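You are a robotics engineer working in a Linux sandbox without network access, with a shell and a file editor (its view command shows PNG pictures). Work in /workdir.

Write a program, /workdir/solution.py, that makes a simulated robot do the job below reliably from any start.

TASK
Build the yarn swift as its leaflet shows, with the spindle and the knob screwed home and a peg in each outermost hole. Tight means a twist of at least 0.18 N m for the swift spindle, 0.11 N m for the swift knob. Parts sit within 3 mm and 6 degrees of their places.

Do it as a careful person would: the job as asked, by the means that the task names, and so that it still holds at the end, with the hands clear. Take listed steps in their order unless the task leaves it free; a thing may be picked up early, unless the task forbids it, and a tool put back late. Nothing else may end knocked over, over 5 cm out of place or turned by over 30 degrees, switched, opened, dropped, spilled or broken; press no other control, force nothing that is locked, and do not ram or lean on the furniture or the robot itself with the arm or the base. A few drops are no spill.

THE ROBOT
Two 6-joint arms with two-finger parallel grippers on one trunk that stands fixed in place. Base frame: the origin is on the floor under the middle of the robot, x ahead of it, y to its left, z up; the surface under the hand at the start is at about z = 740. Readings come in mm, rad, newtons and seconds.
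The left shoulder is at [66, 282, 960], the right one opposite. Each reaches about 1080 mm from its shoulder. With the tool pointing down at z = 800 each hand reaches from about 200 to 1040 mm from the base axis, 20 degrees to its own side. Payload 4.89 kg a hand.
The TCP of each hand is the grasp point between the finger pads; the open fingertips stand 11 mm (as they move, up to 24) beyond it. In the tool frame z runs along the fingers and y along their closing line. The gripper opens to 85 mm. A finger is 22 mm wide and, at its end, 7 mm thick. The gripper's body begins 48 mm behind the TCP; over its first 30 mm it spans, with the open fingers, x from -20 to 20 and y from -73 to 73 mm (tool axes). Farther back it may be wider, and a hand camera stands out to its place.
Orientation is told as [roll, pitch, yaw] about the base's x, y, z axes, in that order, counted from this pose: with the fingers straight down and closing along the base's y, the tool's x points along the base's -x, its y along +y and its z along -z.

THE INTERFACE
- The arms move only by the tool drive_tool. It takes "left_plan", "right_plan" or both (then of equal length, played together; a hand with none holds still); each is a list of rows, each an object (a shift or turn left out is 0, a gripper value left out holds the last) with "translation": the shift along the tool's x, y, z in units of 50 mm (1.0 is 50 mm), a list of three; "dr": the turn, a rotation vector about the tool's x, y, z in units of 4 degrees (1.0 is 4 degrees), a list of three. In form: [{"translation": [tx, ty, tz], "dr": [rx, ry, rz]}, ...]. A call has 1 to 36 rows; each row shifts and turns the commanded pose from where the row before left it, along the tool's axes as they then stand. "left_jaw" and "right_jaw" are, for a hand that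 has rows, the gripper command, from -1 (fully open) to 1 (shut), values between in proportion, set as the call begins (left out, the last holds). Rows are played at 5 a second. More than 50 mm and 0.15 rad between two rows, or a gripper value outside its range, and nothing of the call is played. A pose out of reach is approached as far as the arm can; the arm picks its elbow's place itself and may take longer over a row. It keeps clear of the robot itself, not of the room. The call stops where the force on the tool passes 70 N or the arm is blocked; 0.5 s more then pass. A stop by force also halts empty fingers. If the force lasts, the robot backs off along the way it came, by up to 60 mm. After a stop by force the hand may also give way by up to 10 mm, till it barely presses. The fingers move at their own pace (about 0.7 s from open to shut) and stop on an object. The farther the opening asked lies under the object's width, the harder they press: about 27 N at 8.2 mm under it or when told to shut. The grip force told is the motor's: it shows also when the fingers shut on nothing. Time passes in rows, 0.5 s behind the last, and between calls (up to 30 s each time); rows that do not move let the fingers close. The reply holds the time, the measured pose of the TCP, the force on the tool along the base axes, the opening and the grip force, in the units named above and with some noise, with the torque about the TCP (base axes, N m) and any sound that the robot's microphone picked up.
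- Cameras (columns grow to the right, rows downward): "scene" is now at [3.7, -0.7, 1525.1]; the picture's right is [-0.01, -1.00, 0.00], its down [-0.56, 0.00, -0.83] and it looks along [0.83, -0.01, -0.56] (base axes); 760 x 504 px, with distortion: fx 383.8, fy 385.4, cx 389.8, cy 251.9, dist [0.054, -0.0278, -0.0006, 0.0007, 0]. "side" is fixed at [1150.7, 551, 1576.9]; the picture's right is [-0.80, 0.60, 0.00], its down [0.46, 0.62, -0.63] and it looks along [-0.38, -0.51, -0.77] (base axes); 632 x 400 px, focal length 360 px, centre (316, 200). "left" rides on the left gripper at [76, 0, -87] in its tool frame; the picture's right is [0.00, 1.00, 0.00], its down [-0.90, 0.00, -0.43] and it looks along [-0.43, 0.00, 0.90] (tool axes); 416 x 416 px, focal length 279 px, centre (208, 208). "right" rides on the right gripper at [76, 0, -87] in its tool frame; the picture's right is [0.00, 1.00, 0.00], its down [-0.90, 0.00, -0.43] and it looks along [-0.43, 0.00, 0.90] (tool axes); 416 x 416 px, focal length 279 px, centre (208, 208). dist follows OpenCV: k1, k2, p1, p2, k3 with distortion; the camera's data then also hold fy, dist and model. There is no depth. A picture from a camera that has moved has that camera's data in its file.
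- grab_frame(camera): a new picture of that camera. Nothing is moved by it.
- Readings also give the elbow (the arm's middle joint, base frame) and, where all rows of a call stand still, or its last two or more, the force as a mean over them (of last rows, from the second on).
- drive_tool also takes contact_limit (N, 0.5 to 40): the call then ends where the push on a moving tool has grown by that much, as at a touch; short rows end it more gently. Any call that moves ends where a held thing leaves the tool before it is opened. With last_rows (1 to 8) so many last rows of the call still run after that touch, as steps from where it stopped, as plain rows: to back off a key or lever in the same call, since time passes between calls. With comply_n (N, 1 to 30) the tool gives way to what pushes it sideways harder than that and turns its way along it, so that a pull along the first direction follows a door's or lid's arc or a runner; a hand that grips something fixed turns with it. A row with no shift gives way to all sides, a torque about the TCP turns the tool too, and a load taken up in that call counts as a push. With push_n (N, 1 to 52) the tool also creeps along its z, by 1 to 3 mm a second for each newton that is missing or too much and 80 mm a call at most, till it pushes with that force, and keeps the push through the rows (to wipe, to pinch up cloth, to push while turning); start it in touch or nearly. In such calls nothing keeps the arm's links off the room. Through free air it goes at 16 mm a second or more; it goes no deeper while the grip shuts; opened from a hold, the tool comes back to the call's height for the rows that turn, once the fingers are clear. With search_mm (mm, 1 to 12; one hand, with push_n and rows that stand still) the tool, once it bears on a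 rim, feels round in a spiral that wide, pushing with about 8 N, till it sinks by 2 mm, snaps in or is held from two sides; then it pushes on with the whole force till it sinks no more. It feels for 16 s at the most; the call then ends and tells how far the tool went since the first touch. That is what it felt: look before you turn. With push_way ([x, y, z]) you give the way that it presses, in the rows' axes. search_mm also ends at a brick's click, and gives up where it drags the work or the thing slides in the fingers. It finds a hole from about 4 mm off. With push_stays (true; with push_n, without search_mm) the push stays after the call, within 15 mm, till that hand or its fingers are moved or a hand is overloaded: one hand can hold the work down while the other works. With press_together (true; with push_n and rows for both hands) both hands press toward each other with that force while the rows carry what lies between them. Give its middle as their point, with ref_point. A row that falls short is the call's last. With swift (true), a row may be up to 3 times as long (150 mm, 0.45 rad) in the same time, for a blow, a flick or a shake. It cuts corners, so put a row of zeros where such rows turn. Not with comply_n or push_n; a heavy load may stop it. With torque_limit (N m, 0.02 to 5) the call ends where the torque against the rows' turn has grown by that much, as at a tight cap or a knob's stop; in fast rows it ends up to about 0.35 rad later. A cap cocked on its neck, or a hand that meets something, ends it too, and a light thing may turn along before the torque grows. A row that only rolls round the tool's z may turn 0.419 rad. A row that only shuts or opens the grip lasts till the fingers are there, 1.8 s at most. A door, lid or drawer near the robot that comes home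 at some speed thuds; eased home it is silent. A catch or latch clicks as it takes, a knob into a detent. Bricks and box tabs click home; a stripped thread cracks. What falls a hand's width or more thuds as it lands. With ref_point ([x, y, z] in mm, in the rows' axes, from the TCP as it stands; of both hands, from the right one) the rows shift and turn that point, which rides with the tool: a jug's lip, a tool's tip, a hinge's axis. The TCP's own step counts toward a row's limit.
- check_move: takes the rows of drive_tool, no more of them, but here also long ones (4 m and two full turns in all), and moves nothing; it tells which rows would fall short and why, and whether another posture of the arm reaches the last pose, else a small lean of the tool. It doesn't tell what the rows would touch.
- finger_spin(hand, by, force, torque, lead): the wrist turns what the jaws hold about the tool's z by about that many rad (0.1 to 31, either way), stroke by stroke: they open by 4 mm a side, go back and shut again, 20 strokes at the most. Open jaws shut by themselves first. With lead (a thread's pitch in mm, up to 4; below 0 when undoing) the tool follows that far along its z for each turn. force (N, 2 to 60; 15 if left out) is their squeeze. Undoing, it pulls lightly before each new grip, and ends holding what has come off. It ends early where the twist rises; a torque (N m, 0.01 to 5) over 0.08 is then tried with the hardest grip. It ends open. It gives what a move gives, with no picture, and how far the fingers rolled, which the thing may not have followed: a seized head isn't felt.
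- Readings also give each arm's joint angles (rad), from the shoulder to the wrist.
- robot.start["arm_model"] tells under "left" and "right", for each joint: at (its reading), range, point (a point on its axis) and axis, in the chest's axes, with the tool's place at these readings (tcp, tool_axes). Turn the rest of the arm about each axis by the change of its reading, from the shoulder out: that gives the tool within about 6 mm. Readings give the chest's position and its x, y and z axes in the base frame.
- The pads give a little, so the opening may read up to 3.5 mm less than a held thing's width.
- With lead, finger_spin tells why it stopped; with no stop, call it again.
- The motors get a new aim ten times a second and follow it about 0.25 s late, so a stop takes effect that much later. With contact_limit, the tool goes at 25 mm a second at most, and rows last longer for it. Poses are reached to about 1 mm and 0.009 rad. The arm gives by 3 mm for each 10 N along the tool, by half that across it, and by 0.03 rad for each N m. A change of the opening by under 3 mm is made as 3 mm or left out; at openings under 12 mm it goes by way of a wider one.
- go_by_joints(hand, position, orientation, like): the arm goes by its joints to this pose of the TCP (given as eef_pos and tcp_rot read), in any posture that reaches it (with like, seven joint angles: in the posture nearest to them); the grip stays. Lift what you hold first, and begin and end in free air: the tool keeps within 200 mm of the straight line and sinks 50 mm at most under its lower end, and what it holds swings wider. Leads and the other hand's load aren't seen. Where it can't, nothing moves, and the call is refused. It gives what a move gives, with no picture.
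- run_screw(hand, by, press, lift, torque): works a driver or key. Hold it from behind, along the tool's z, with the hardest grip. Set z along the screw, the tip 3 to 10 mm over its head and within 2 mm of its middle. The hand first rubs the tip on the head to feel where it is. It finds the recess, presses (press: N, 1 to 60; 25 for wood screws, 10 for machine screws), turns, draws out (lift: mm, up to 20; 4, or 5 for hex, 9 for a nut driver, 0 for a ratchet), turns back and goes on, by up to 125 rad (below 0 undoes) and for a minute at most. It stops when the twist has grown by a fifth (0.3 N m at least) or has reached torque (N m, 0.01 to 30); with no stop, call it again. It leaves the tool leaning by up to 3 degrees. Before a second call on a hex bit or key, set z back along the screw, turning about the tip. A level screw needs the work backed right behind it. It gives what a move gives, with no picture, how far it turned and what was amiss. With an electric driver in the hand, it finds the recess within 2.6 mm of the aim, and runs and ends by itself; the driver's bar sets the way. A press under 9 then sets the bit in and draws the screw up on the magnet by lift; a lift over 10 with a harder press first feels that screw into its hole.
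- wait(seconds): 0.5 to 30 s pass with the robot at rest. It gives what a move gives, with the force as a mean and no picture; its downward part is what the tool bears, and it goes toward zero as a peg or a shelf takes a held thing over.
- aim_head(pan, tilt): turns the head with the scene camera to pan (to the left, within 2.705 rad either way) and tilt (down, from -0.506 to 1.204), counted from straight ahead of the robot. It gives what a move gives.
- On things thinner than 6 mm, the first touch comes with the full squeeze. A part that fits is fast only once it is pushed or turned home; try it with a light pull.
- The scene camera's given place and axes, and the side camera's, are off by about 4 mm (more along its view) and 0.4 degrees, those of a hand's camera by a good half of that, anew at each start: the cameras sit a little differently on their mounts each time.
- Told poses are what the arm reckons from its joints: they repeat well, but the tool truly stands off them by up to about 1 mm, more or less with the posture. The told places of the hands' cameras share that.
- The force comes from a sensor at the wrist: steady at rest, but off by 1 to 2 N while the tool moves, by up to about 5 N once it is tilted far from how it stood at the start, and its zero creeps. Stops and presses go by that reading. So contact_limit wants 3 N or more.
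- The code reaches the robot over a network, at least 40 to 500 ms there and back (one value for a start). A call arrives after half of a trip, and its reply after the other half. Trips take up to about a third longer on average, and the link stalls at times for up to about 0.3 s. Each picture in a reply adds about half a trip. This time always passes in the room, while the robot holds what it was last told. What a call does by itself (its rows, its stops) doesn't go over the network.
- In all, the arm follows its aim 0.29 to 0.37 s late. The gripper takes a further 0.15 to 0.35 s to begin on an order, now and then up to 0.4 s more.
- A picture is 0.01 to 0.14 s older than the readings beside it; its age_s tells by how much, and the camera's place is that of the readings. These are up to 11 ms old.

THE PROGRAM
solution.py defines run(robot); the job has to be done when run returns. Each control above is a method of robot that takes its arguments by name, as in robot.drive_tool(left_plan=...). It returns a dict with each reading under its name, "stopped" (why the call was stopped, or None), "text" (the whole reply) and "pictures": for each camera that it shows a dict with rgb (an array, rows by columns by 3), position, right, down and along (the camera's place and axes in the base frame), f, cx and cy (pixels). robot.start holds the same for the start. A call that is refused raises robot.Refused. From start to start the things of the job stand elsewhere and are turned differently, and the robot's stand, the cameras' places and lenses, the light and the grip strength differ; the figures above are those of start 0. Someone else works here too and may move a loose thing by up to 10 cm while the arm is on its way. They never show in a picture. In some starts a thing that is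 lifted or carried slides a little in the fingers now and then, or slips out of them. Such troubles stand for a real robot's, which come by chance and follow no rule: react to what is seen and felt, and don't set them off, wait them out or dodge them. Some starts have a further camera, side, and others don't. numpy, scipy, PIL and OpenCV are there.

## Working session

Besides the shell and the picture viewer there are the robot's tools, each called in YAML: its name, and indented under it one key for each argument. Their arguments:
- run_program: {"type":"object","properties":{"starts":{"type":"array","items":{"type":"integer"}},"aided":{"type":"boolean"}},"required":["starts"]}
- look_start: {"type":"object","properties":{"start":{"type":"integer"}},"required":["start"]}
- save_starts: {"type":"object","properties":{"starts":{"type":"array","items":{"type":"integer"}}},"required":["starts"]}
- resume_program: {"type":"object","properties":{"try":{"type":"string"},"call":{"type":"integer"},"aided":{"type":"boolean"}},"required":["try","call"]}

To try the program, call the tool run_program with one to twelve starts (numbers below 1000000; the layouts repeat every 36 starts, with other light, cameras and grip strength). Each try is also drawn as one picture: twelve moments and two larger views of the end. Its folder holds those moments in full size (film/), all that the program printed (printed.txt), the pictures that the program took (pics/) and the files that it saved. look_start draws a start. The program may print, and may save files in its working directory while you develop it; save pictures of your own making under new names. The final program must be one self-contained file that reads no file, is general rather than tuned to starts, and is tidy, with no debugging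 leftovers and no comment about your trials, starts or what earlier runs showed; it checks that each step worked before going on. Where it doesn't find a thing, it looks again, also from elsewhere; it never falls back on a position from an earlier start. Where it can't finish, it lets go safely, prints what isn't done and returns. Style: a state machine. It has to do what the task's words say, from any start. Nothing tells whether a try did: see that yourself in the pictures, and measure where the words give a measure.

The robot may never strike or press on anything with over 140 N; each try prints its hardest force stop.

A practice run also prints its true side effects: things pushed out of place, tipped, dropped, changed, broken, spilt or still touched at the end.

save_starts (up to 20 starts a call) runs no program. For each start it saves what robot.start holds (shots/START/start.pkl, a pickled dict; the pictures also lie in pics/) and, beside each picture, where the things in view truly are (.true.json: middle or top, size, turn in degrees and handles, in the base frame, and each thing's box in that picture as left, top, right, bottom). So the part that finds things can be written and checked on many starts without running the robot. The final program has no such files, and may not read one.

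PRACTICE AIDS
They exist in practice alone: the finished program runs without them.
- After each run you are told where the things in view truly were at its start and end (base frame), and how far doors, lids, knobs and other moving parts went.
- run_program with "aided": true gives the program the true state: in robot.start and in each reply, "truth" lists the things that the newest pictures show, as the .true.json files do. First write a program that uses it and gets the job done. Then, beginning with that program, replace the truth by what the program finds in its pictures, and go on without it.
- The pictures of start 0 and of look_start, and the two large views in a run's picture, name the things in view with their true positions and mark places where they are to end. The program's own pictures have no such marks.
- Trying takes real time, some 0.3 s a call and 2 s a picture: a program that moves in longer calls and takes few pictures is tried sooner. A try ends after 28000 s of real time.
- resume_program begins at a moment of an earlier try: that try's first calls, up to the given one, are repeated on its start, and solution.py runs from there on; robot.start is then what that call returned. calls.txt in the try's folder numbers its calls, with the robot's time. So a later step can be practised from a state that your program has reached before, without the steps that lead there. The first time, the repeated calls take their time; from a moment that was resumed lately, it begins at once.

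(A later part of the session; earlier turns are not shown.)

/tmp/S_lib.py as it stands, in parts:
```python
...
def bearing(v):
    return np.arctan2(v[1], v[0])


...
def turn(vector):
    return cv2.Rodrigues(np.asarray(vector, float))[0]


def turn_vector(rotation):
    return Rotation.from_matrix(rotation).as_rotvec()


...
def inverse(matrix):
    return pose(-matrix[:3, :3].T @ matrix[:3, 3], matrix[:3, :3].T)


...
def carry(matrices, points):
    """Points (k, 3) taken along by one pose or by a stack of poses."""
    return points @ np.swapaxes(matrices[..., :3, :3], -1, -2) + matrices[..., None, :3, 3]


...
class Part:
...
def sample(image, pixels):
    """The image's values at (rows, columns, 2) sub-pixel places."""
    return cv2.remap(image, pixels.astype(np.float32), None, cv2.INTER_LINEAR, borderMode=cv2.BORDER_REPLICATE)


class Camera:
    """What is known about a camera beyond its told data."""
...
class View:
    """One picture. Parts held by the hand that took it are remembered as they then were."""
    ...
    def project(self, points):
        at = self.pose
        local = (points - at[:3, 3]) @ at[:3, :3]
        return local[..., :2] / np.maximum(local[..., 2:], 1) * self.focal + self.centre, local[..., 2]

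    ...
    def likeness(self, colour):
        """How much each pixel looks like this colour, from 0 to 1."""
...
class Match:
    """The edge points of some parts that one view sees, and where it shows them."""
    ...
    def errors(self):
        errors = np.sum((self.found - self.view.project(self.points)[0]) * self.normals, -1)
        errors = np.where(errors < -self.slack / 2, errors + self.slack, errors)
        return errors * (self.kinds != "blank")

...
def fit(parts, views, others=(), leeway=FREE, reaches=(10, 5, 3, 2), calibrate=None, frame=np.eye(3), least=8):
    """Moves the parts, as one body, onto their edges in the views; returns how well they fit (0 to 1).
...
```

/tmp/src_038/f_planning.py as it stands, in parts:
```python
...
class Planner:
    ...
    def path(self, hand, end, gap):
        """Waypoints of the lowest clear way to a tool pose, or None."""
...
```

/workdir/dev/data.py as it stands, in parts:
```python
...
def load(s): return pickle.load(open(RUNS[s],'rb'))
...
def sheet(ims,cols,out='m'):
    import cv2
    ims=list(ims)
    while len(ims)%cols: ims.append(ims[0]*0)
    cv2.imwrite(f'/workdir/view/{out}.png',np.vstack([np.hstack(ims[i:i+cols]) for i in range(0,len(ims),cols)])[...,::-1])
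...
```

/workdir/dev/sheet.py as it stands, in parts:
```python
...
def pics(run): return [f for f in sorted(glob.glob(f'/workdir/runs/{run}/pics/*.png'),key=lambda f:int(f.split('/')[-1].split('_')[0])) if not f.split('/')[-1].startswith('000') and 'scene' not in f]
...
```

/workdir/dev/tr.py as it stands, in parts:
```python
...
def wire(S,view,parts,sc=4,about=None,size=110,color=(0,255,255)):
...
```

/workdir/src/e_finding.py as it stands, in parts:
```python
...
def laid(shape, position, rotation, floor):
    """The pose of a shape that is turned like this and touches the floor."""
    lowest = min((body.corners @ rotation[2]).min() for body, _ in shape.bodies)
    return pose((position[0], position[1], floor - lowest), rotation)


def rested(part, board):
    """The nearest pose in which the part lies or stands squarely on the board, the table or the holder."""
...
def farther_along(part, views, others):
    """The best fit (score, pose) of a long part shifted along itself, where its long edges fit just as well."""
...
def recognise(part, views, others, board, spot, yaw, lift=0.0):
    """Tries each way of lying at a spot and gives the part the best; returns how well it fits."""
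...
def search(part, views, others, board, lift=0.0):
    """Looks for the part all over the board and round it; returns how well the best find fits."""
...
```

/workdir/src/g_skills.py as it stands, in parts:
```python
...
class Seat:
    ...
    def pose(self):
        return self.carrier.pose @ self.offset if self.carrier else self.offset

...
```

View /workdir/view/m.png

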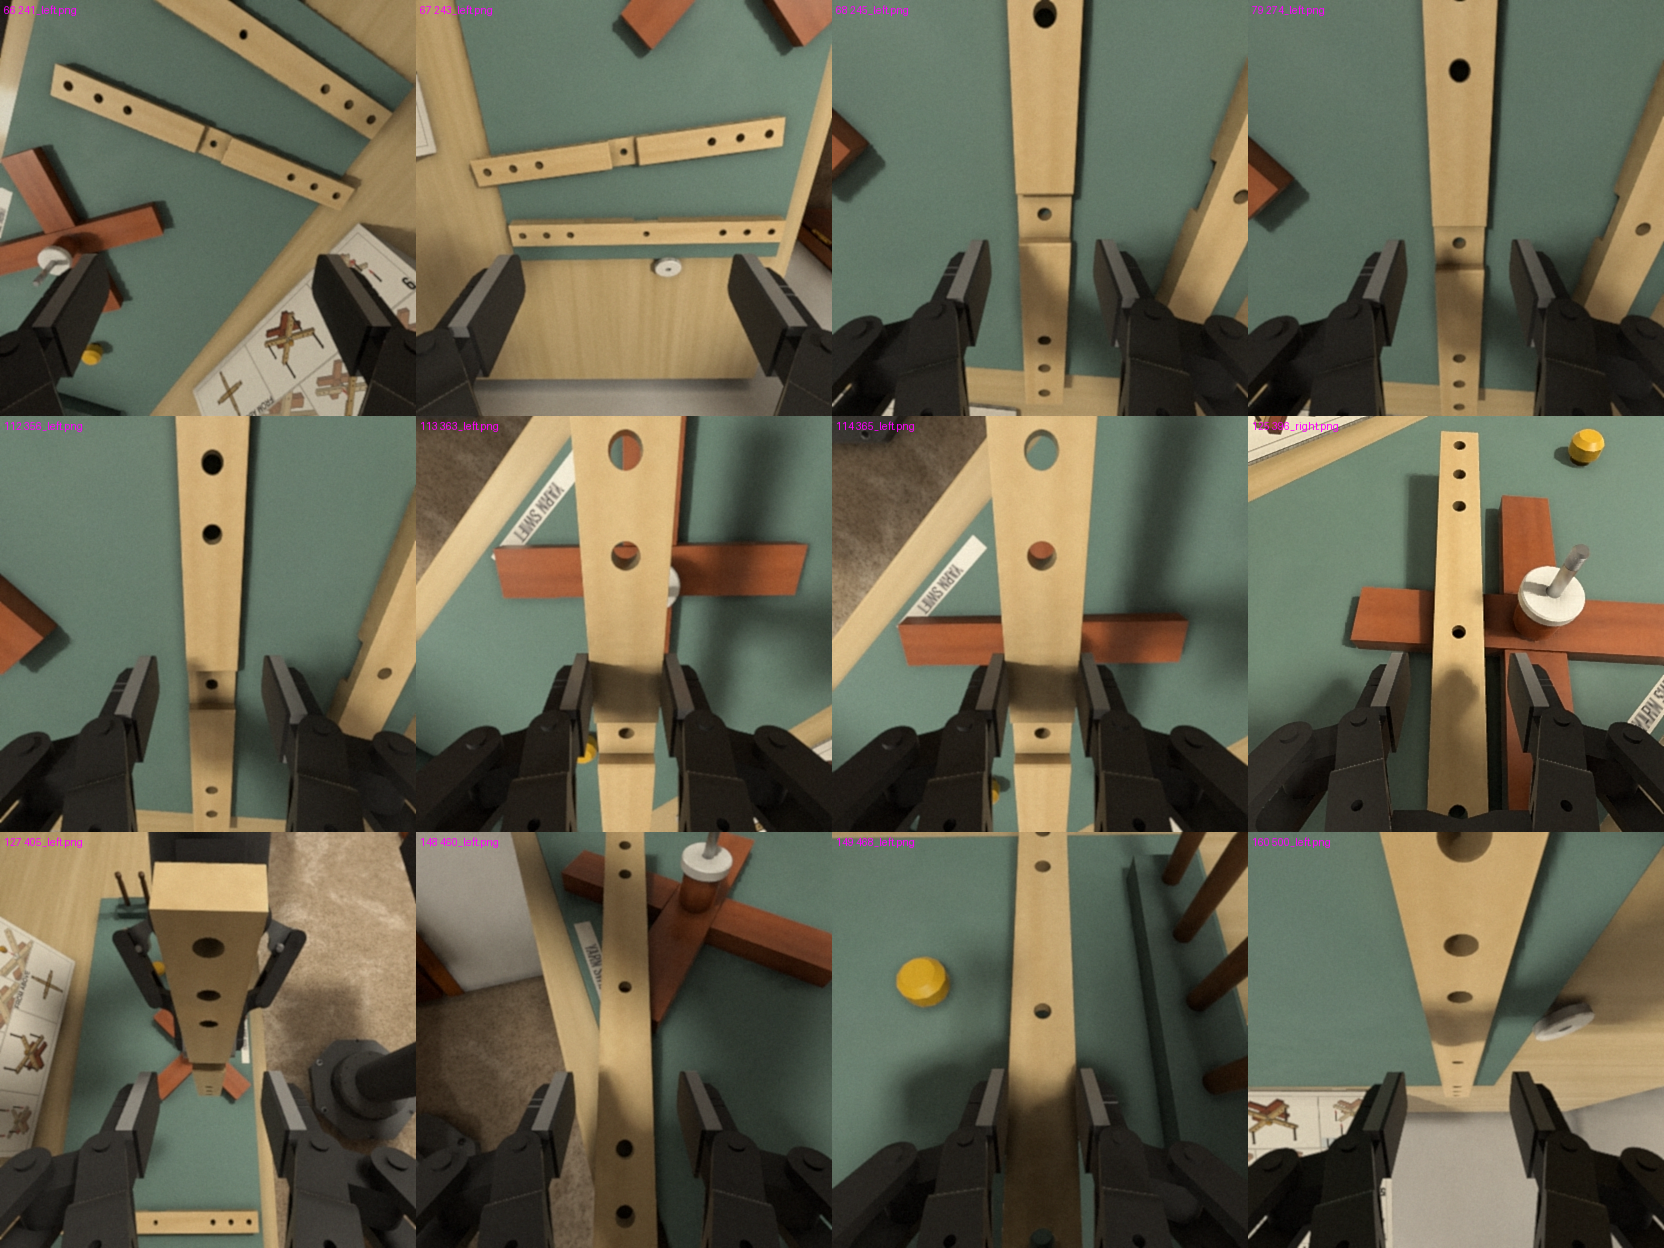

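```bash
cd /workdir; export OMP_NUM_THREADS=1 OPENBLAS_NUM_THREADS=1; cat > dev/plain.py <<'E'
"""views of a run that had no hook"""
import sys,json,glob,re,numpy as np,cv2
sys.path.insert(0,'/workdir/dev'); import data,tr,sheet
class Plain:
    def __init__(s,S,run,board):
        s.S=S; s.fs=sheet.pics(run); s.cams={c:S.Camera() for c in('left','right')}
        s.board=S.Part('board',S.BOARD,S.laid(S.BOARD,board[:2],S.turn(S.UP*(board[2]+90)*S.DEG),S.TABLE_TOP))
    def view(s,i,gap=85.,held=None):
        S=s.S; f=s.fs[i]; c=f.split('_')[-1][:-4]
        pic=json.load(open(f[:-3]+'json')); pic['rgb']=cv2.imread(f)[...,::-1]
        h=tr.H(); h.tool=S.pose(pic['position'],np.stack([pic[k] for k in('right','down','along')],1))@S.inverse(S.CAMERA_MOUNT); h.gap=gap; h.held=held
        return S.View(pic,s.cams[c],s.board,h)
    def calibrate(s):
        S=s.S; out=[]
        for c,o,shapes in(('left',0,(S.ARM,S.CROSS_FOOT)),('right',9,(S.CROSS_FOOT,S.ARM))):
            V=[s.view(i) for i in range(o,o+4)]
            for sh in shapes:
                t=S.Part('bar',sh)
                if S.search(t,V,[],s.board)>0.7: break
            t.pose=S.rested(t,s.board); out.append(S.fit([t],[s.view(i) for i in range(o+4,o+9)],(),S.RESTING,(10,8,5,3,2,2),s.cams[c]))
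        return out
    def part(s,shape,xyz,yaw,roll=0):
        S=s.S; return S.Part('p',shape,S.pose(xyz,S.turn(S.UP*yaw*S.DEG)@S.turn(S.AHEAD*roll*S.DEG)))
E
cat > /tmp/t442.py <<'E'
import sys; sys.path.insert(0,'/workdir/dev'); import data,plain,numpy as np
S=data.lib(); np.set_printoptions(precision=1,suppress=True,linewidth=170)
P=plain.Plain(S,'043_start442',(784,16,-89)); print(P.calibrate())
for loc,chk in(((66,67),68),((77,78),79),((88,89),90),((99,100),101),((110,111),112)):
    a=P.part(S.ARM,[808,244,757],-173); V=[P.view(i) for i in loc]
    s=S.recognise(a,V,[],P.board,a.middle,S.bearing(a.lengthwise)); v=[P.view(chk,46)]
    seen=S.Part('a',S.ARM,a.pose); sc=S.fit([seen],v,[],(0.4,0.4,0.4,1e-5,1e-5,0.02),(8,5,3,2)); r,at=S.farther_along(a,v,[])
    m=S.Match(v[0],[seen],[],2); m2=S.Match(v[0],[S.Part('a',S.ARM,at)],[],2)
    sup=lambda m:np.minimum(m.plain/0.5,1)/(1+(m.errors()/1.5)**4)
    print(chk,'located %.2f'%s,a.position,'check %.2f'%sc,seen.position-a.position,'rival %.2f'%r,at[:3,3]-a.position)
    for mm in(m,m2): print('     ',{k+str(t):(int(((mm.kinds==k)&(mm.telling==t)).sum()),round(float(sup(mm)[(mm.kinds==k)&(mm.telling==t)].mean()),2)) for k in set(mm.kinds) for t in(False,True) if ((mm.kinds==k)&(mm.telling==t)).any()})
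a=P.part(S.ARM,[781,346,757],1,180); V=[P.view(i) for i in (158,159)]
s=S.recognise(a,V,[],P.board,a.middle,S.bearing(a.lengthwise)); v=[P.view(160,46)]
seen=S.Part('a',S.ARM,a.pose); sc=S.fit([seen],v,[],(0.4,0.4,0.4,1e-5,1e-5,0.02),(8,5,3,2)); r,at=S.farther_along(a,v,[])
print(160,'located %.2f'%s,a.position,'check %.2f'%sc,seen.position-a.position,'rival %.2f'%r,at[:3,3]-a.position)
feet=[P.part(S.SWIFT_FOOT,[711,46,758],135),P.part(S.CROSS_FOOT,[711,46,758],46,180),P.part(S.SPINDLE,[711,46,796.5],0),P.part(S.WASHER,[711,46,801],0)]
import cv2
ims=[]
for i in(113,114):
    held=P.part(S.ARM,[0,0,0],0); v=P.view(i,30); 
    print(i,v.hand.tool[:3,3])
E
python /tmp/t442.py; cat src/f_planning.py
```

```text
[0.8390622437114572, 0.9473253497054267]
68 located 0.78 [808.4 244.2 757. ] check 0.27 [0.3 0.  0.2] rival 0.37 [-98.5 -14.3   0. ]
      {'outerFalse': (157, 0.35), 'innerTrue': (69, 0.38)}
      {'outerFalse': (148, 0.51), 'outerTrue': (10, 0.03), 'innerTrue': (50, 0.31)}
79 located 0.77 [808.3 243.9 757. ] check 0.36 [0.6 0.2 0.4] rival 0.37 [-29.   -3.8   0. ]
      {'outerFalse': (159, 0.47), 'innerTrue': (65, 0.39)}
      {'outerFalse': (158, 0.49), 'outerTrue': (9, 0.25), 'innerTrue': (65, 0.34)}
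90 located 0.77 [808.6 243.8 757. ] check 0.37 [0.2 0.2 0.1] rival 0.39 [-97.1 -13.3   0. ]
      {'outerFalse': (159, 0.47), 'outerTrue': (9, 0.2), 'innerTrue': (60, 0.45)}
      {'outerFalse': (126, 0.54), 'outerTrue': (9, 0.06), 'innerTrue': (40, 0.26)}
101 located 0.78 [812.6 244.5 757. ] check 0.25 [ 0.1 -0.1  0.1] rival 0.40 [-78.9 -11.3   0. ]
      {'outerFalse': (156, 0.36), 'outerTrue': (9, 0.02), 'innerTrue': (60, 0.29)}
      {'outerFalse': (123, 0.55), 'outerTrue': (10, 0.15), 'innerTrue': (30, 0.32)}
112 located 0.78 [812.8 244.1 757. ] check 0.43 [-0.   0.2  0. ] rival 0.37 [103.1  14.7   0. ]
      {'outerFalse': (171, 0.52), 'innerTrue': (60, 0.46)}
      {'outerFalse': (109, 0.52), 'outerTrue': (17, 0.04), 'innerTrue': (52, 0.31)}
160 located 0.79 [782.1 345.7 757. ] check 0.36 [-0.1 -0.1 -0.1] rival 0.41 [-102.6   -1.5    0. ]
113 [709.4  23.3 904.4]
114 [679.6  76.6 894.5]
# --------------------------------------------------------------------------
# The scene, and planning grips and paths in it
# --------------------------------------------------------------------------

APPROACH = 45.0  # the straight stretch before a grip and after letting go
CARRY_HEIGHT = 38.0
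CROSSWISE = pose(rotation=turn(UP * np.pi / 2)) @ FLIP


class Scene:
    """Where everything is believed to be. A pose of None means that it has to be looked for."""

    def __init__(self):
        self.board = Part("board", BOARD, pose((800, 100, BOARD_TOP - BOARD_SIZE[2] / 2)))
        self.holder, self.leaflet = Part("peg holder", HOLDER), Part("leaflet", LEAFLET)
        self.foot, self.cross_foot = Part("swift foot", SWIFT_FOOT), Part("cross foot", CROSS_FOOT)
        self.spindle, self.knob = Part("spindle", SPINDLE), Part("knob", KNOB)
        self.arms = [Part("arm", ARM) for _ in range(2)]
        self.washers = [Part("washer", WASHER) for _ in range(2)]
        self.pegs = [Part("peg", PEG) for _ in range(4)]
        self.parts = [self.foot, self.cross_foot, *self.arms, *self.pegs, self.spindle, *self.washers, self.knob]
        self.built = []  # the parts that are in their places
        self.site = None  # the swift foot's place

    def things(self, *without):
        everything = [*self.parts, self.holder, self.board, self.leaflet]
        return [thing for thing in everything if thing.pose is not None and thing not in without]

    def loose(self):
        return [part for part in self.parts if part not in self.built]

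    def in_holder(self, part):
        return part.shape is PEG and part.axis[2] > 0.95 and self.holder.distance(part.position - 42 * UP) < 0

    def room_at_site(self, site, shape, points):
        """How much nearer than it should a loose part (its points) is to where the swift will stand."""
        local = np.abs((points - site[..., None, :3, 3]) @ site[..., :3, :3])[..., :2]
        along, across = local.max(-1), local.min(-1)
        reach, margin = (172, 16) if shape in (WASHER, KNOB, PEG) else (120, 28)
        return np.hypot(np.maximum(along - reach, 0), np.maximum(across - 20, 0)).min(-1) - margin

    def room_for_swift(self, part):
        site = self.foot.pose if self.built else self.site
        return self.room_at_site(site, part.shape, carry(part.pose, part.shape.surface))

    def in_the_way(self, but):
        """The loose parts that lie where the swift is to stand, and a knob that lies so that it could roll off."""
        parts = [part for part in self.loose() if part is not but and not self.in_holder(part)
                 and (self.room_for_swift(part) < 0 or part is self.knob and abs(part.axis[2]) < 0.5)]
        return sorted(parts, key=lambda part: part is not self.knob)

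    def choose_site(self):
        """A place on the board that both hands reach well and that calls for the least clearing."""
        sites = np.array([self.board.pose @ pose((x, y, 13.5), turn(UP * yaw * DEG))
                          for x, y, yaw in grid(range(-80, 41, 10), range(-130, 131, 10), range(0, 90, 15))])
        ends = carry(inverse(self.board.pose) @ sites, grid((-120, 120), (-20, 20), [0]))
        ends = np.concatenate([ends, carry(inverse(self.board.pose) @ sites @ CROSSWISE,
                                           grid((-120, 120), (-20, 20), [0]))], 1)
        sites = sites[np.all(np.abs(ends[..., :2]) < BOARD_SIZE[:2] / 2 - 8, (1, 2))]
        spots = carry(sites, np.vstack([[0, 0, 90], ring(PEG_RADIUS, 100, 4)]))
        tools = moved(np.broadcast_to(pose(rotation=TOOL_DOWN), (*spots.shape[:2], 4, 4)), spots)
        left, right = ((np.maximum(Posture(side, tools).stretch - 700, 0) / 110) ** 2 for side in (1, -1))
        cost = 2 * np.minimum(left, right)[:, 0] + 0.3 * (left + right)[:, 0] + np.minimum(left, right).mean(1)
        for part in self.loose():
            if part.shape is PEG:
                cost += np.maximum(225 - norm(sites[:, :2, 3] - part.position[:2]), 0) / 15
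            elif part is not self.foot:
                room = self.room_at_site(sites, part.shape, carry(part.pose, part.shape.surface))
                cost += np.where(room < 4, 3.0 if part.shape.is_bar else 2.0, 0.5 * np.exp(-np.abs(room) / 15))
        cost += 20 * (self.room_at_site(sites, HOLDER, carry(self.holder.pose, HOLDER.surface)) < 10)
        sites = [sites[cost.argmin()] @ pose(rotation=turn(UP * quarter * np.pi / 2)) for quarter in range(4)]
        self.site = max(sites, key=lambda site: site[:3, 0] @ self.foot.pose[:3, 0])

    def ways_out(self, part):
        """The level shifts that bring the part into the open, best first. A long part goes along or across itself."""
        count = 4 if part.shape.radius > 30 else 16
        shifts = np.vstack([[0, 0, 0], *(ring(length, 0, count) for length in (30, 60, 95, 130))])
        shifts = shifts @ turn(UP * bearing(part.lengthwise)).T
        points = carry(part.pose, part.shape.surface[::2]) + 4 * UP
        ways = points + np.linspace(0, 1, 12)[:, None, None] * shifts[:, None, None]
        room = clearance(ways, 0.0, self.things(part), 3.0)
        spots = part.position + shifts
        around = np.min([other.distance(ways[:, -1] + UP * rise) - rise / 2
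                         for other in self.things(part, self.board) for rise in (0, 50)], 0)
        reach = np.min([norm(spots[:, :2] - [60, 420 * side]) for side in (1, -1)], 0)
        edge = (BOARD_SIZE[:2] / 2 - np.abs(carry(inverse(self.board.pose), spots)[:, :2])).min(-1)
        costs = (2 * np.exp(-around / 25).mean(-1) + np.maximum(reach - 820, 0) / 60 + 0.5 * np.exp(-edge / 25)
                 + norm(shifts) / 1500)
        costs[(room.min(-1) < room[0, 0] - 0.5) | (edge < min(edge[0] - 3, 20))] = np.inf
        return [shifts[i] for i in np.argsort(costs) if i and np.isfinite(costs[i])]

    def free_places(self, part, rotation):
        """A few poses, well apart, for putting the part aside turned like this: [(pose, cost)]."""
        spots = carry(self.board.pose, grid(range(-140, 141, 20), range(-340, 341, 20), [0])) * [1, 1, 0]
        poses = moved(np.broadcast_to(laid(part.shape, (0, 0), rotation, BOARD_TOP), (len(spots), 4, 4)), spots)
        points = carry(poses, part.shape.surface[::3])
        local = carry(inverse(self.board.pose), points.reshape(-1, 3)).reshape(points.shape)
        edge = (BOARD_SIZE[:2] / 2 - np.abs(local[..., :2])).min((1, 2)) + 60 * part.shape.is_bar
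        room = np.min([other.distance(points).min(-1) for other in self.things(part, self.board)], 0)
        if part is not self.foot:
            site = self.foot.pose if self.built else self.site
            room = np.minimum(room, self.room_at_site(site, part.shape, points) + 5)
        reach = sum(np.maximum(norm(spots[:, :2] - [60, 420 * side]) - 850, 0) for side in (1, -1))
        way = norm((spots - part.position)[:, :2])
        costs = 2 * np.exp(-room / 30) + 2 * np.exp(-edge / 25) + reach / 100 + way / 600
        costs[(room < 12) | (edge < 15)] = np.inf
        places = []
        while len(places) < 4 and np.isfinite(costs.min()):
            places.append((poses[costs.argmin()], costs.min()))
            costs[norm(spots - spots[costs.argmin()]) < 110] = np.inf
        return places


@dataclass
class Grip:
    """A part's pose in the tool frame, and its width between the pads."""
    at: np.ndarray
    width: float
    cost: float
    lean: float


@dataclass
class Move:
    """A hand takes a part by a grip, opened by so much, and brings it to a goal."""
    hand: Hand
    part: Part
    grip: Grip
    opening: float
    goal: np.ndarray
    cost: float


def grip_at(tip, along, closing, width, cost, lean):
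    """The grip whose fingers point along and end at tip, all in the part's frame."""
    return Grip(inverse(pose(tip - along * fingertip(width), axes(along, np.cross(closing, along)))), width, cost, lean)


def bar_grips(shape, rotation, leans=(0, 8, -8, 18, -18, 30, -30)):
    """The grips from above on a bar that is turned like this."""
    size, upright = shape.size, 2 if abs(rotation[2, 2]) > abs(rotation[2, 1]) else 1
    upper, closing = np.eye(3)[upright] * np.sign(rotation[2, upright]), np.eye(3)[3 - upright]
    deep = min(size[upright] - 2.5, 16)
    if upright == 1:
        holds = [(36, deep, 0), (60, deep, 1)]
    elif upper[2] > 0:
        holds = [(0, deep, 0), (20, deep - 2, 1), (45, deep - 4, 2), (70, deep - 4, 3)]
    else:
        holds = [(0, 9, 0), (35, deep - 2, 1), (60, deep - 4, 2)]
    return [grip_at(AHEAD * place + upper * (size[upright] / 2 - depth + 11 * np.sin(abs(lean))),
                    turn(closing * lean) @ -upper, way * closing, size[3 - upright], cost + abs(lean), lean)
            for offset, depth, cost in holds for place in {offset, -offset}
            for lean in np.array(leans) * DEG for way in (1, -1)]


def round_grips(shape, rotation):
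    """The grips from above, across the band, on a round part that is turned like this."""
    (low, high, width), axis = shape.band, rotation[:, 2]
    band = np.linspace(low, high, 29)[:, None] * UP
    level = bearing(rotation.T @ np.cross(axis, UP if abs(axis[2]) < 0.999 else AHEAD))
    tilt = angle_between(axis, UP) / DEG
    leans = np.unique(np.append(np.arange(-180, 180, 15), [8, -8, tilt, -tilt]).round()) * DEG
    stations = {PEG: (12, 0), SPINDLE: (-14.5, -10)}.get(shape, ((low + high) / 2,))
    grips = []
    for lean in leans:
        closings = [heading(level + i * 15 * DEG) for i in range(24)]
        closings = [closing for closing in closings if abs(rotation[2] @ closing) < 0.45
                    and rotation[2] @ turn(closing * lean) @ UP > 0.68]
        offsets = (0,) if not lean else (0, 5, -5, 8, -8) if shape is WASHER else (0, 5, -5)
        for station, depth, offset in grid(stations, (24, 14, 9, 6, 2.5, 1, 0), offsets) if closings else ():
            along = turn(LEFT * lean) @ -UP
            tip = UP * station + along * depth + np.cross(LEFT, along) * offset
            grip = grip_at(tip, along, LEFT, width, 0, lean)
            touch = carry(grip.at, band) - UP * fingertip(width)
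            overlap = (high - low) * np.mean((np.abs(touch[:, 0]) < 10) & (touch[:, 2] < 0) & (touch[:, 2] > -36))
            bulk = gripper_spheres(width)
            bulk = bulk[bulk[:, 3] > 0]
            if overlap > 4 and (shape.distance(carry(inverse(grip.at), bulk[:, :3])) - bulk[:, 3]).min() > 2:
                cost = (1.5 * (1 - min(overlap, 24) / min(high - low, 24)) + abs(offset) / 25
                        + 0.03 * max(8 - depth, 0) + 0.01 * abs(station - stations[0]))
                grips += [Grip(grip.at @ pose(rotation=turn(UP * (np.pi / 2 - bearing(closing)))), width,
                               cost + 2 * abs(rotation[2] @ closing), lean) for closing in closings]
    return grips


def end_grips(part):
    """The grips on the end faces of a lying spindle, knob or washer, for where its band is blocked."""
    if part.shape not in (SPINDLE, KNOB, WASHER) or abs(part.axis[2]) > 0.3:
        return []
    heights = np.concatenate([body.corners[:, 2] for body, colour in part.shape.bodies if colour != "steel"])
    middle, upper = UP * (heights.min() + heights.max()) / 2, unit(part.pose[2, :3] * [1, 1, 0])
    return [grip_at(middle + (5.5 if part.shape is SPINDLE else -3) * outward, -outward, way * UP,
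                    np.ptp(heights), 1 + abs(lean), lean)
            for lean in np.array([0, 15, -15, 30, -30]) * DEG for outward in [turn(UP * lean) @ upper]
            for way in (1, -1)]


def grips_on(part):
    return (bar_grips if part.shape.is_bar else round_grips)(part.shape, part.pose[:3, :3])


def goals_at(shape, places):
    """All the poses that are as good as these for a part of this shape; both are lists of (pose, cost)."""
    count = 2 if shape.is_bar else 24
    return [(at @ pose(rotation=turn(UP * 2 * np.pi * i / count)), cost) for at, cost in places for i in range(count)]


class Planner:
    def __init__(self, scene, hands):
        self.scene, self.hands = scene, hands
        self.tried = []  # (hand, tool pose) of each grip and hold so far

    def other(self, hand):
        return self.hands[hand is self.hands[0]]

    def room(self, hand, tools, gap, *without):
        return clearance(*hand.spheres(tools, gap), self.scene.things(*without), 25.0)

    def staleness(self, hand, tools):
        """A cost on poses that the hand has tried before, so that a new try goes another way."""
        return sum(1.5 * ((norm(tools[:, :3, 3] - tool[:3, 3]) < 20) & (norm(tools[:, :3, 0] - tool[:3, 0]) < 0.4))
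                   for who, tool in self.tried if who is hand)

    def cramp(self, hand, tools, gap, width, part):
        """The cost of the tight places for fingers that come to these poses and shut; inf where they can't."""
        tools = np.asarray(tools)
        ways = np.stack([backed(tools, back) for back in (0, 9, 20, 32, APPROACH)], 1)
        lifts = np.stack([moved(tools, UP * rise) for rise in (0, CARRY_HEIGHT / 2, CARRY_HEIGHT)], 1)
        sides = np.minimum(self.room(hand, ways, gap, part, self.scene.board).min(-1),
                           self.room(hand, lifts, width, part, self.scene.board).min(-1))
        below = clearance(*hand.spheres(tools, width), [self.scene.board], 25.0)
        possible = (np.minimum(sides, below) > 0.9) & Posture(hand.side, ways).reachable.all(-1)
        possible &= self.clears_other(hand, moved(tools, UP * APPROACH))
        return np.where(possible, np.exp(-sides / 4) + 0.5 * np.exp(-below / 2), np.inf)
< truncated lines 254-267 >
...   for extra, penalty in ((16, 0), (8, 0.5))])
            for i, cramp in zip(batch, cramps.T):
                if np.isfinite(cramp.min()):
                    yield least[i], costs[i] + cramp.min(), grips[i], width + (16, 8)[cramp.argmin()]

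    @staticmethod
    def goal_costs(hand, part, grip, goals, rise):
        """The tool poses for a part that is held by this grip at the goals, and what each costs the arm."""
        tools = np.array([goal for goal, _ in goals]) @ inverse(grip.at)
        costs = Posture(hand.side, tools).strain() + [cost for _, cost in goals]
        costs += 3 * np.abs(tools[:, 2, 1]) * (not part.shape.is_bar)
        costs[~Posture(hand.side, moved(tools, UP * rise)).reachable | (tools[:, 2, 2] > -0.66)] = np.inf
        return tools, costs

    def delivery(self, hand, part, grip, goals, rise, roll):
        """The cheapest of the goals (pose, cost) for a part that is held by this grip: (cost, pose)."""
        tools, costs = self.goal_costs(hand, part, grip, goals, rise)
        costs += 0.15 * np.abs(Posture(hand.side, tools).roll - roll)
        order = [i for i in np.argsort(costs)[:24] if np.isfinite(costs[i])]
        if not order:
            return np.inf, None
        above = np.stack([moved(tools[order], UP * height) for height in np.arange(10, rise + 10, 12)], 1)
        costs = costs[order] + self.cramp(hand, tools[order], grip.width + 10, grip.width, part)
        costs[self.room(hand, above, grip.width, part).min(-1) < 2] = np.inf
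        return costs.min(), goals[order[costs.argmin()]][0]

    def move(self, part, goals, rise, grips, hands=None):
        """The best way to bring a part by one of the grips down onto one of the goals from this height, or None."""
        best = Move(None, part, None, 0, None, np.inf)
        kinds = [tuple(grip.at[:3, 2:].round(2).flat) for grip in grips]  # alike but for a turn about the part's axis
        for hand in (hands or self.hands) if grips and goals else []:
            onward = {kind: self.goal_costs(hand, part, grip, goals, rise)[1].min()
                      for kind, grip in dict(zip(kinds, grips)).items()}
            picks = self.picks(hand, part, grips, [onward[kind] for kind in kinds])
            for least, cost, grip, opening in itertools.islice(picks, 50):
                if least >= best.cost:
                    break
                roll = Posture(hand.side, part.pose @ inverse(grip.at)).roll
                rest, goal = self.delivery(hand, part, grip, goals, rise, roll)
                if cost + rest < best.cost:
                    best = Move(hand, part, grip, opening, goal, cost + rest)
        return best if best.hand else None

    def handover(self, part, goals):
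        """Two moves that turn a bar over: one hand holds it upright, the other takes it by the other face."""
        here, shape, options = part.pose, part.shape, []
        for giver, end, shift in itertools.product(self.hands, (1, -1), (0, 150, -150)):
            taker, face = self.other(giver), LEFT * giver.side * np.sign(here[2, 2])
            upright = pose((self.scene.board.position[0] - 90, shift, 900 + shape.size[0] / 2), axes(face, UP * end))
            part.pose = here
            give = self.move(part, [(upright, 0)], 10, bar_grips(shape, here[:3, :3], (45, -45)), [giver])
            if give:
                tool, part.pose = upright @ inverse(give.grip.at), upright
                grips = [grip for grip in bar_grips(shape, goals[0][0][:3, :3], (45, -45))
                         for other in [upright @ inverse(grip.at)] if abs(other[2, 3] - tool[2, 3]) > 50
                         and self.apart(taker, other, grip.width + 16, giver.spheres(tool, grip.width)) > 14]
                take = self.move(part, goals, CARRY_HEIGHT, grips, [taker])
                options += [(give.cost + take.cost, (give, take))] if take else []
        part.pose = here
        return min(options, key=first, default=(0, None))[1]

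    def hindrance(self, part):
        """A loose part that leans on this one, or else the nearest that may keep the fingers from it."""
        raised = np.vstack([carry(moved(part.pose, UP * rise), part.shape.surface) for rise in (5, 15, 30)])
        rooms = {other: min(other.distance(raised).min(),
                            min(Part("", part.shape, moved(part.pose, UP * rise)).distance(
                                carry(other.pose, other.shape.surface)).min() for rise in (5, 15, 30)))
                 for other in self.scene.loose() if other is not part and not self.scene.in_holder(other)}
        return min(rooms.items(), key=lambda item: item[1], default=(None, np.inf))

    @staticmethod
    def pushes(part, way):
        """Poses of the shut fingers just behind the part; and for a washer, with a corner hooked into its hole."""
        points, gripper = carry(part.pose, part.shape.surface), gripper_spheres(0.0)
        behind = part.middle + way * ((points - part.middle) @ way).min()
        square = [turn(UP * (bearing(way) + quarter * np.pi / 2)) @ TOOL_DOWN for quarter in range(4)]
        leans = [np.eye(3)] + [turn(tilt) for lean in (20, 40) for tilt in ring(lean * DEG, 0, 8)]
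        tools = np.array([touching(np.append(behind[:2], height), lean @ rotation) for rotation in square
                          for height in (points[:, 2].min() + 2.5, part.middle[2]) for lean in leans])
        for _ in range(20):
            touches = (part.distance(carry(tools, gripper[:, :3])) - gripper[:, 3]).min(-1) < 3.5
            tools = moved(tools, -1.5 * way * touches[:, None])
        hooks = [touching(part.position + 1.5 * UP + 2 * way,
                          turn(np.cross(UP, way) * lean * DEG) @ turn(UP * np.pi / 4) @ rotation)
                 for rotation in square for lean in (35, 45) if part.shape is WASHER]
        return np.array([*tools, *hooks])

    def shove(self, part):
        """How shut fingers can push the part into the open: (hand, their first pose, their shift), or None."""
        for shift in self.scene.ways_out(part):
            tools, options = self.pushes(part, unit(shift)), []
            ways = np.stack([backed(tools, back) for back in (0, 10, 25, APPROACH)]
                            + [moved(tools, share * shift) for share in np.linspace(0.2, 1, 5)], 1)
            for hand in self.hands:
                costs = Posture(hand.side, ways).strain().max(-1) + self.staleness(hand, tools)
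                fit_for_it = np.isfinite(costs) & (self.room(hand, tools, 0.0, part) > 1.5)
                for cost, way in zip(costs[fit_for_it], ways[fit_for_it]):
                    room = min(self.room(hand, way, 0.0, part).min(), self.room(hand, way[1:4], 0.0).min())
                    if room > 1.5 and self.clears_other(hand, way[3]):
                        options.append((cost + np.exp(-room / 5), hand, way[0], shift))
            if options:
                return min(options, key=first)[1:]
        return None

    def apart(self, hand, tools, gap, spheres):
        """The room between the hand's arm at these poses and those spheres."""
        points, radii = hand.spheres(tools, gap)
        mine, theirs = (np.flatnonzero((r > 0) | (np.arange(len(r)) % 7 == 0)) for r in (radii, spheres[1]))
        points, radii = points[..., mine, :], radii[mine]
        room = np.full(points.shape[:-2], 100.0)
        low, high = points.reshape(-1, 3).min(0) - 170, points.reshape(-1, 3).max(0) + 170
        for middle, radius in zip(spheres[0][theirs], spheres[1][theirs]):
            if np.all((middle > low) & (middle < high)):
                room = np.minimum(room, (norm(points - middle) - radii).min(-1) - radius)
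        return room

    def clears_other(self, hand, tools):
        """Whether the hand at these poses keeps away from where the other one is parked."""
        other = self.other(hand)
        return self.apart(hand, tools, WIDEST, other.spheres(other.rest, WIDEST)) > 22

    def is_clear(self, hand, tool):
        """Whether the hand, with what it holds, has room at this pose."""
        points = carry(tool @ hand.grip, hand.held.shape.surface)
        return min(self.room(hand, tool, hand.gap, hand.held),
                   clearance(points, 0.0, self.scene.things(hand.held))) > 12 and self.clears_other(hand, tool)

    @staticmethod
    def routes(hand, end):
        """Yields (margin, waypoints): over ever greater heights, and at last with a detour at either end."""
        start = hand.aim

        def over(a, b, rise, pull=0):
            height = max(a[2, 3], b[2, 3]) + rise
            inward = unit(-a[:3, 3] * [1, 1, 0]), unit([60, 420 * hand.side, 0] - b[:3, 3] * [1, 1, 0])
            return [a, *(moved(at, UP * (height - at[2, 3]) + pull * way) for at, way in zip((a, b), inward)), b, end]

        for margin in (12.0, 5.0):
            yield margin, [end]
            for rise, pull in grid((0, 20, 45, 75, 110, 150, 200), (0, 70)):
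                yield margin, over(start, end, rise, pull)
        outs = [start, backed(start, 60), *(moved(start, shift) for shift in ring(35, 0, 8))]
        for margin, rise, a, b in itertools.product((5.0, 2.0), (45, 110, 170), outs, (end, backed(end, 60))):
            yield margin, over(a, b, rise)

    def path(self, hand, end, gap):
        """Waypoints of the lowest clear way to a tool pose, or None."""
        start, held = hand.aim, hand.held
        for margin, route in self.routes(hand, end):
            route = [w for w, before in zip(route, [start] + route) if np.abs(w - before).max() > 1e-6] or [end]
            tools = [start]
            for waypoint in route:
                tools += sweep(hand.side, tools[-1], waypoint, 12, 0.06)
            tools = np.array(tools)
            posture = Posture(hand.side, tools)
            if not np.all(posture.reachable | (posture.stretch <= posture.stretch[0]) & ~posture.reachable[0]):
                continue
            room = self.room(hand, tools, gap, held)
            if held:
                room = np.minimum(room, clearance(carry(tools @ hand.grip, held.shape.surface), 0.0,
                                                  self.scene.things(held), 25.0))
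            room = np.minimum(room, self.apart(hand, tools, gap, self.other(hand).spheres()) - 8)
            needed = margin
            for i in (0, -1):
                away = norm(tools[:, :2, 3] - tools[i, :2, 3]) + 100 * norm(tools[:, :3, 0] - tools[i, :3, 0])
                needed = np.minimum(needed, min(room[i], margin) - 1.5 + 0.3 * away)
            if np.all(room >= needed) and room[-1] > 0:
                return route
        return None

    def viewpoints(self, hand, points, distance, count, without=(), slant=0.0):
        """Tool poses, far apart, from which the hand's camera sees these points: (cost, poses)."""
        middle = points.mean(0)
        outward = unit((middle - [60, 420 * hand.side, 0]) * [1, 1, 0])
        ray = CAMERA_MOUNT[:3, :3] @ [0, np.sin(slant), np.cos(slant)]
        tools, costs = [], []
        for azimuth, lean, scale in grid(range(-180, 180, 30), (0, 15, 30), (1, 1.25, 1.6)):
            rotation = turn(np.cross(outward, UP) * lean * DEG) @ turn(UP * azimuth * DEG) @ TOOL_DOWN
            tools.append(pose(middle - rotation @ (CAMERA_MOUNT[:3, 3] + ray * distance * scale), rotation))
            costs.append(1.5 * (scale - 1) + abs(azimuth) / 900)
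        tools = np.array(tools)
        eyes = (tools @ CAMERA_MOUNT)[:, :3, 3]
        steps = np.cumsum(np.linspace(3, 10, 20))
        rays = points[:, None] + steps[:, None] * unit(eyes[:, None] - points)[:, :, None]
        local = (points - eyes[:, None]) @ (tools @ CAMERA_MOUNT)[:, :3, :3]
        right, down = np.moveaxis(local[..., :2] / local[..., 2:], -1, 0)
        hidden = ((clearance(rays, 0.0, self.scene.things(*without), 1.0) < 0)
                  | (np.abs(right) > 0.7) | (down < -0.7) | (down > 0.3))
        costs = costs + Posture(hand.side, tools).strain() + 4 * hidden.mean(-1)
        costs[(self.room(hand, tools, WIDEST) < 14) | ~self.clears_other(hand, tools)] = np.inf
        chosen, total = [], 0.0
        for _ in range(count):
            best = costs.argmin()
            chosen.append(tools[best])
            total += costs[best]
            costs = costs + 3 * np.maximum(1 - angle_between(eyes - middle, eyes[best] - middle) / (45 * DEG), 0)
        rolls = Posture(hand.side, chosen).roll
        order = np.argsort(rolls * np.sign(rolls.mean() - Posture(hand.side, hand.aim).roll + 1e-6))
        return total, [chosen[i] for i in order]

    def hold(self, hand, screwing):
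        """Where the shut hand can press a foot down while the other hand spins at that pose: (cost, pose)."""
        foot, tools = self.scene.foot.pose, []
        for quarter, azimuth, lean, roll in grid(range(4), (0, 45, -45, 75, -75, 90, -90), (45, 52, 58), range(4)):
            outward = foot[:3, :3] @ heading(quarter * np.pi / 2)
            away = turn(UP * azimuth * DEG) @ outward
            along = -away * np.sin(lean * DEG) - UP * np.cos(lean * DEG)
            spot = foot[:3, 3] + 103 * outward + 13 * np.sin(azimuth * DEG) * np.cross(UP, outward) + 9 * UP
            tools.append(touching(spot, axes(along, away) @ turn(UP * roll * np.pi / 2)))
        tools = np.array(tools)
        tools = tools[Posture(hand.side, tools).reachable & Posture(hand.side, backed(tools, 70)).reachable]
        if not len(tools):
            return np.inf, None
        spinning = self.other(hand).spheres([screwing @ pose(rotation=turn(UP * i * np.pi / 6)) for i in range(12)], 50)
        spinning = spinning[0].reshape(-1, 3), np.tile(spinning[1], 12)
        ways = np.stack([backed(moved(tools, 4 * UP), back) for back in (-4, 10, 25, 45, 70)], 1)
        room = np.minimum(self.room(hand, ways, 0.0, self.scene.foot, self.scene.cross_foot).min(-1),
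                          self.apart(hand, tools, 0.0, spinning) - 6)
        posture = Posture(hand.side, tools)
        sideways = np.sum(tools[:, :3, 2] * posture.across, -1)
        costs = np.where(room > 3, posture.strain() + 4 * np.exp(-room / 8) + 2 * sideways ** 4, np.inf)
        costs = costs + self.staleness(hand, tools)
        return costs.min(), tools[costs.argmin()]

    def turning(self, arms, change):
        """A hand and a pose from which it can grip one of the arms and turn them like this."""
        options = []
        for hand, arm, place, way in itertools.product(self.hands, arms, (85, -85), (1, -1)):
            tool = pose(arm.position + place * arm.pose[:3, 0] + UP * (fingertip(30) - 4),
                        axes(-UP, way * arm.pose[:3, 0]))
            cost = Posture(hand.side, [tool, change @ tool]).strain().sum() + self.cramp(hand, [tool], 46, 30, arm)[0]
            options.append((cost, hand, tool))
        cost, hand, tool = min(options, key=first)
        if not np.isfinite(cost):
            raise Setback("there is no room to turn the arms")
        return hand, tool
```

```bash
cd /workdir; export OMP_NUM_THREADS=1 OPENBLAS_NUM_THREADS=1; cat > /tmp/t442b.py <<'E'
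import sys; sys.path.insert(0,'/workdir/dev'); import data,plain,tr,numpy as np,cv2
S=data.lib(); np.set_printoptions(precision=2,suppress=True,linewidth=170)
P=plain.Plain(S,'043_start442',(784,16,-89)); print(P.calibrate(), P.cams['left'].correction[:3,3])
a=P.part(S.ARM,[808,244,757],-173); V=[P.view(i) for i in (66,67)]
S.recognise(a,V,[],P.board,a.middle,S.bearing(a.lengthwise)); ims=[]
for v in V+[P.view(68,46)]:
    b=S.Part('a',S.ARM,a.pose); s=S.fit([b],[v],[],(0.4,0.4,0.4,1e-5,1e-5,0.02),(8,5,3,2))
    m=S.Match(v,[b],[],2); o=m.kinds=='outer'; e=m.errors()
    px=v.project(S.carry(a.pose,np.array([[x,0,8] for x in(-140,-110,-60,-30,30,60,110,140)],float)))[0]
    px=px[(px>0).all(1)&(px<415).all(1)]
    print('score %.2f'%s,'green',v.camera.green,v.camera.brightness,'plain',np.percentile(m.plain[o],[10,50,90]),'err',np.percentile(e[o],[10,30,50,70,90]))
    print('   chroma',S.sample(v.chroma,px[None])[0].ravel(),'like',S.sample(v.likeness('pale'),px[None])[0])
    ims.append(tr.wire(S,v,[b],2))
cv2.imwrite('view/m.png',np.hstack([ims[-1][...,::-1],cv2.resize((v.likeness('pale')*255).astype(np.uint8),None,fx=2,fy=2)[...,None].repeat(3,2)]))
E
python /tmp/t442b.py
```

```text
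[0.8390622437114572, 0.9473253497054267] [-0.77 -0.04 -1.65]
score 0.79 green [-0.16 -0.14] 111.52496 plain [0.37 0.96 0.99] err [-0.63 -0.47 -0.37 -0.24  0.82]
   chroma [ 0.35 -0.25  0.34 -0.24  0.35 -0.26  0.35 -0.25  0.34 -0.22  0.34 -0.21  0.32 -0.18  0.31 -0.15] like [1.   1.   1.   0.99 1.   0.99 0.99 0.99]
score 0.72 green [-0.16 -0.14] 111.52496 plain [0.45 0.97 0.99] err [-1.13 -1.03 -0.66 -0.55  0.64]
   chroma [ 0.35 -0.27  0.35 -0.27  0.35 -0.26  0.35 -0.26  0.35 -0.25  0.34 -0.23  0.33 -0.21  0.33 -0.21] like [1.   1.   1.   0.99 1.   1.   1.   1.  ]
score 0.27 green [-0.16 -0.14] 111.52496 plain [0.45 0.83 0.96] err [1.24 1.6  1.84 2.01 2.39]
   chroma [ 0.35 -0.27  0.37 -0.25  0.38 -0.26  0.34 -0.24  0.35 -0.24  0.34 -0.23] like [1.   0.94 0.86 1.   0.99 1.  ]
```

View /workdir/view/m.png

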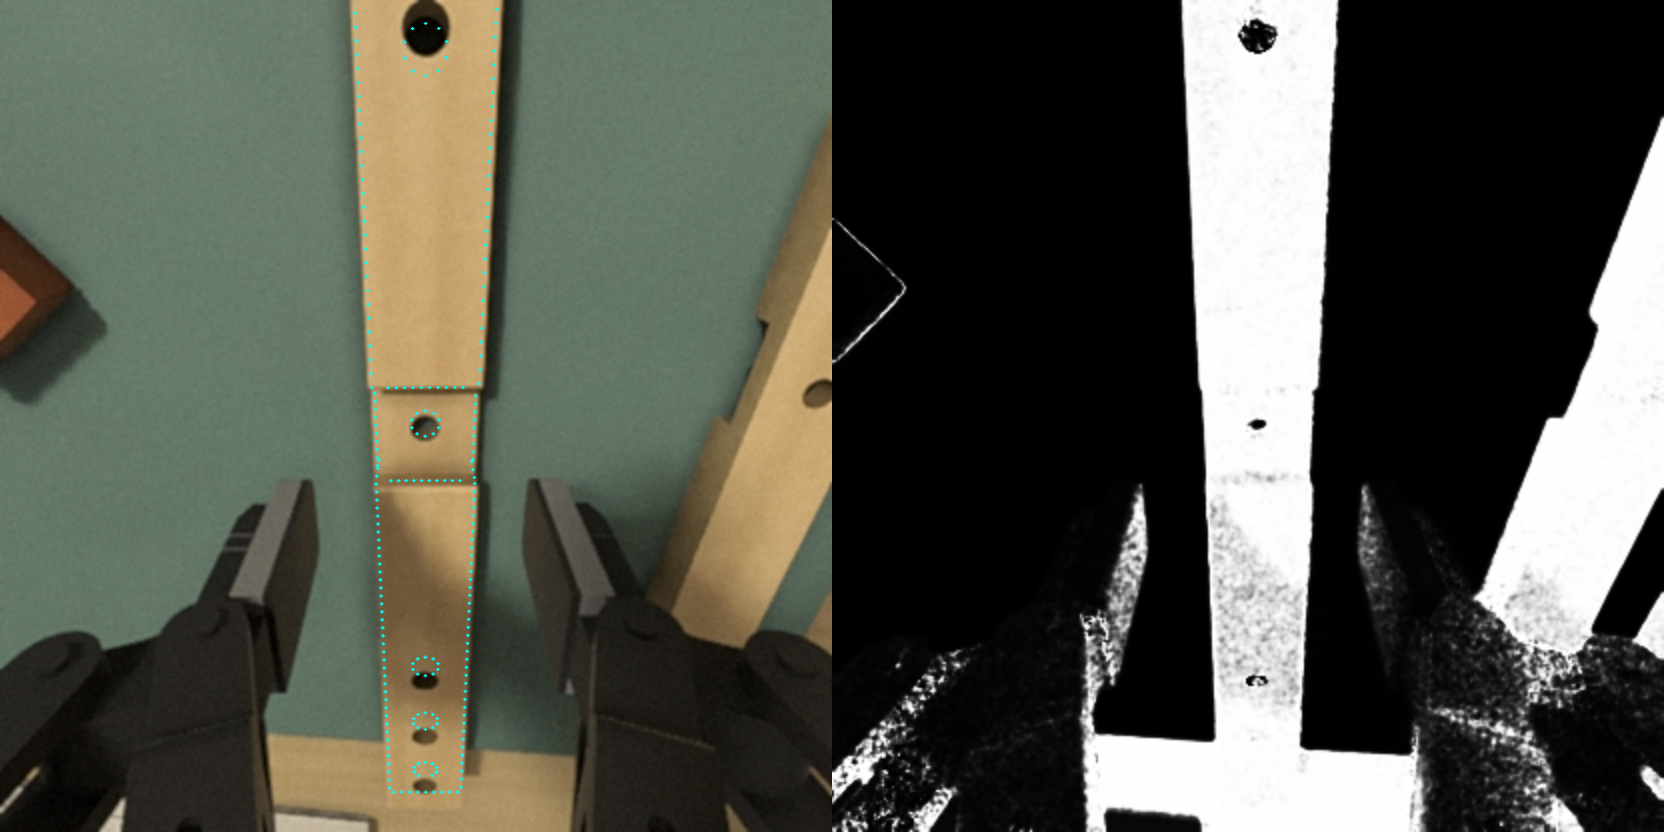

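```bash
cd /workdir; export OMP_NUM_THREADS=1 OPENBLAS_NUM_THREADS=1; cat runs/043_start442/pics/245_left.json; echo; cat > /tmp/t442c.py <<'E'
import sys; sys.path.insert(0,'/workdir/dev'); import data,plain,tr,numpy as np,cv2
S=data.lib(); np.set_printoptions(precision=2,suppress=True,linewidth=170)
P=plain.Plain(S,'043_start442',(784,16,-89)); cam=P.cams['left']
V=[P.view(i) for i in range(4)]; t=S.Part('bar',S.ARM); print(S.search(t,V,[],P.board),t.position,t.axis); t.pose=S.rested(t,P.board); t0=t.pose
C=[P.view(i) for i in range(4,9)]
for dz in(-12,-8,-4,0,4,8,12):
    cam.correction=S.pose((0,0,dz)); t.pose=t0
    s=S.fit([t],C,(),S.RESTING,(10,8,5,3,2,2),cam); c1=cam.correction[:3,3].copy()
    s2=S.fit([t],C,(),S.RESTING,(5,3,2,2),cam)
    print(dz,'%.2f'%s,c1,'again %.2f'%s2,cam.correction[:3,3],S.turn_vector(cam.correction[:3,:3])/S.DEG,t.position)
cam.correction=np.eye(4); t.pose=t0; S.fit([t],C,(),S.RESTING,(10,8,5,3,2,2),cam)
cv2.imwrite('view/m.png',np.hstack([tr.wire(S,v,[t],1)[...,::-1] for v in C[:4]]))
for i in(68,79,90):
    a=P.part(S.ARM,[808.4,244,757],-173); v=P.view(i,46); s=S.fit([a],[v],[],S.FREE,(12,10,8,5,3,2)); print(i,round(s,2),a.position,a.axis)
E
python /tmp/t442c.py
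```

```text
{"position": [734.6, 233.4, 908.1], "right": [-0.1281, 0.9917, -0.0023], "down": [0.8946, 0.1166, 0.4314], "along": [0.4282, 0.0533, -0.9021], "f": 279.2, "cx": 208.0, "cy": 208.0, "age_s": 0.029}
0.8760649488193601 [777.18 347.24 763.62] [-0.01  0.01 -1.  ]
-12 0.83 [-0.83 -0.17 -2.31] again 0.84 [-0.71 -0.27 -1.82] [-0.09 -0.19  0.15] [778.91 345.57 757.  ]
-8 0.83 [-0.79 -0.12 -2.01] again 0.84 [-0.71 -0.25 -1.8 ] [-0.08 -0.19  0.15] [778.91 345.56 757.  ]
-4 0.84 [-0.78 -0.1  -1.81] again 0.84 [-0.71 -0.24 -1.78] [-0.08 -0.19  0.15] [778.91 345.56 757.  ]
0 0.84 [-0.77 -0.04 -1.65] again 0.84 [-0.71 -0.21 -1.75] [-0.07 -0.19  0.15] [778.92 345.56 757.  ]
4 0.89 [-1.14 -1.43  7.28] again 0.89 [-1.2  -1.82  7.26] [-0.19 -0.01 -0.06] [781.84 345.98 757.  ]
8 0.90 [-0.68 -1.95  7.16] again 0.90 [-0.61 -2.62  7.1 ] [-0.39 -0.17  0.11] [782.04 345.87 757.  ]
12 0.75 [-0.52 -1.59 17.01] again 0.75 [-0.48 -1.68 17.16] [ 0.06 -0.22  0.2 ] [775.55 345.76 757.  ]
68 0.93 [805.34 243.57 765.72] [-0.    0.01  1.  ]
79 0.94 [806.1  243.84 764.74] [-0.  0.  1.]
90 0.89 [805.29 243.9  766.13] [0. 0. 1.]
```

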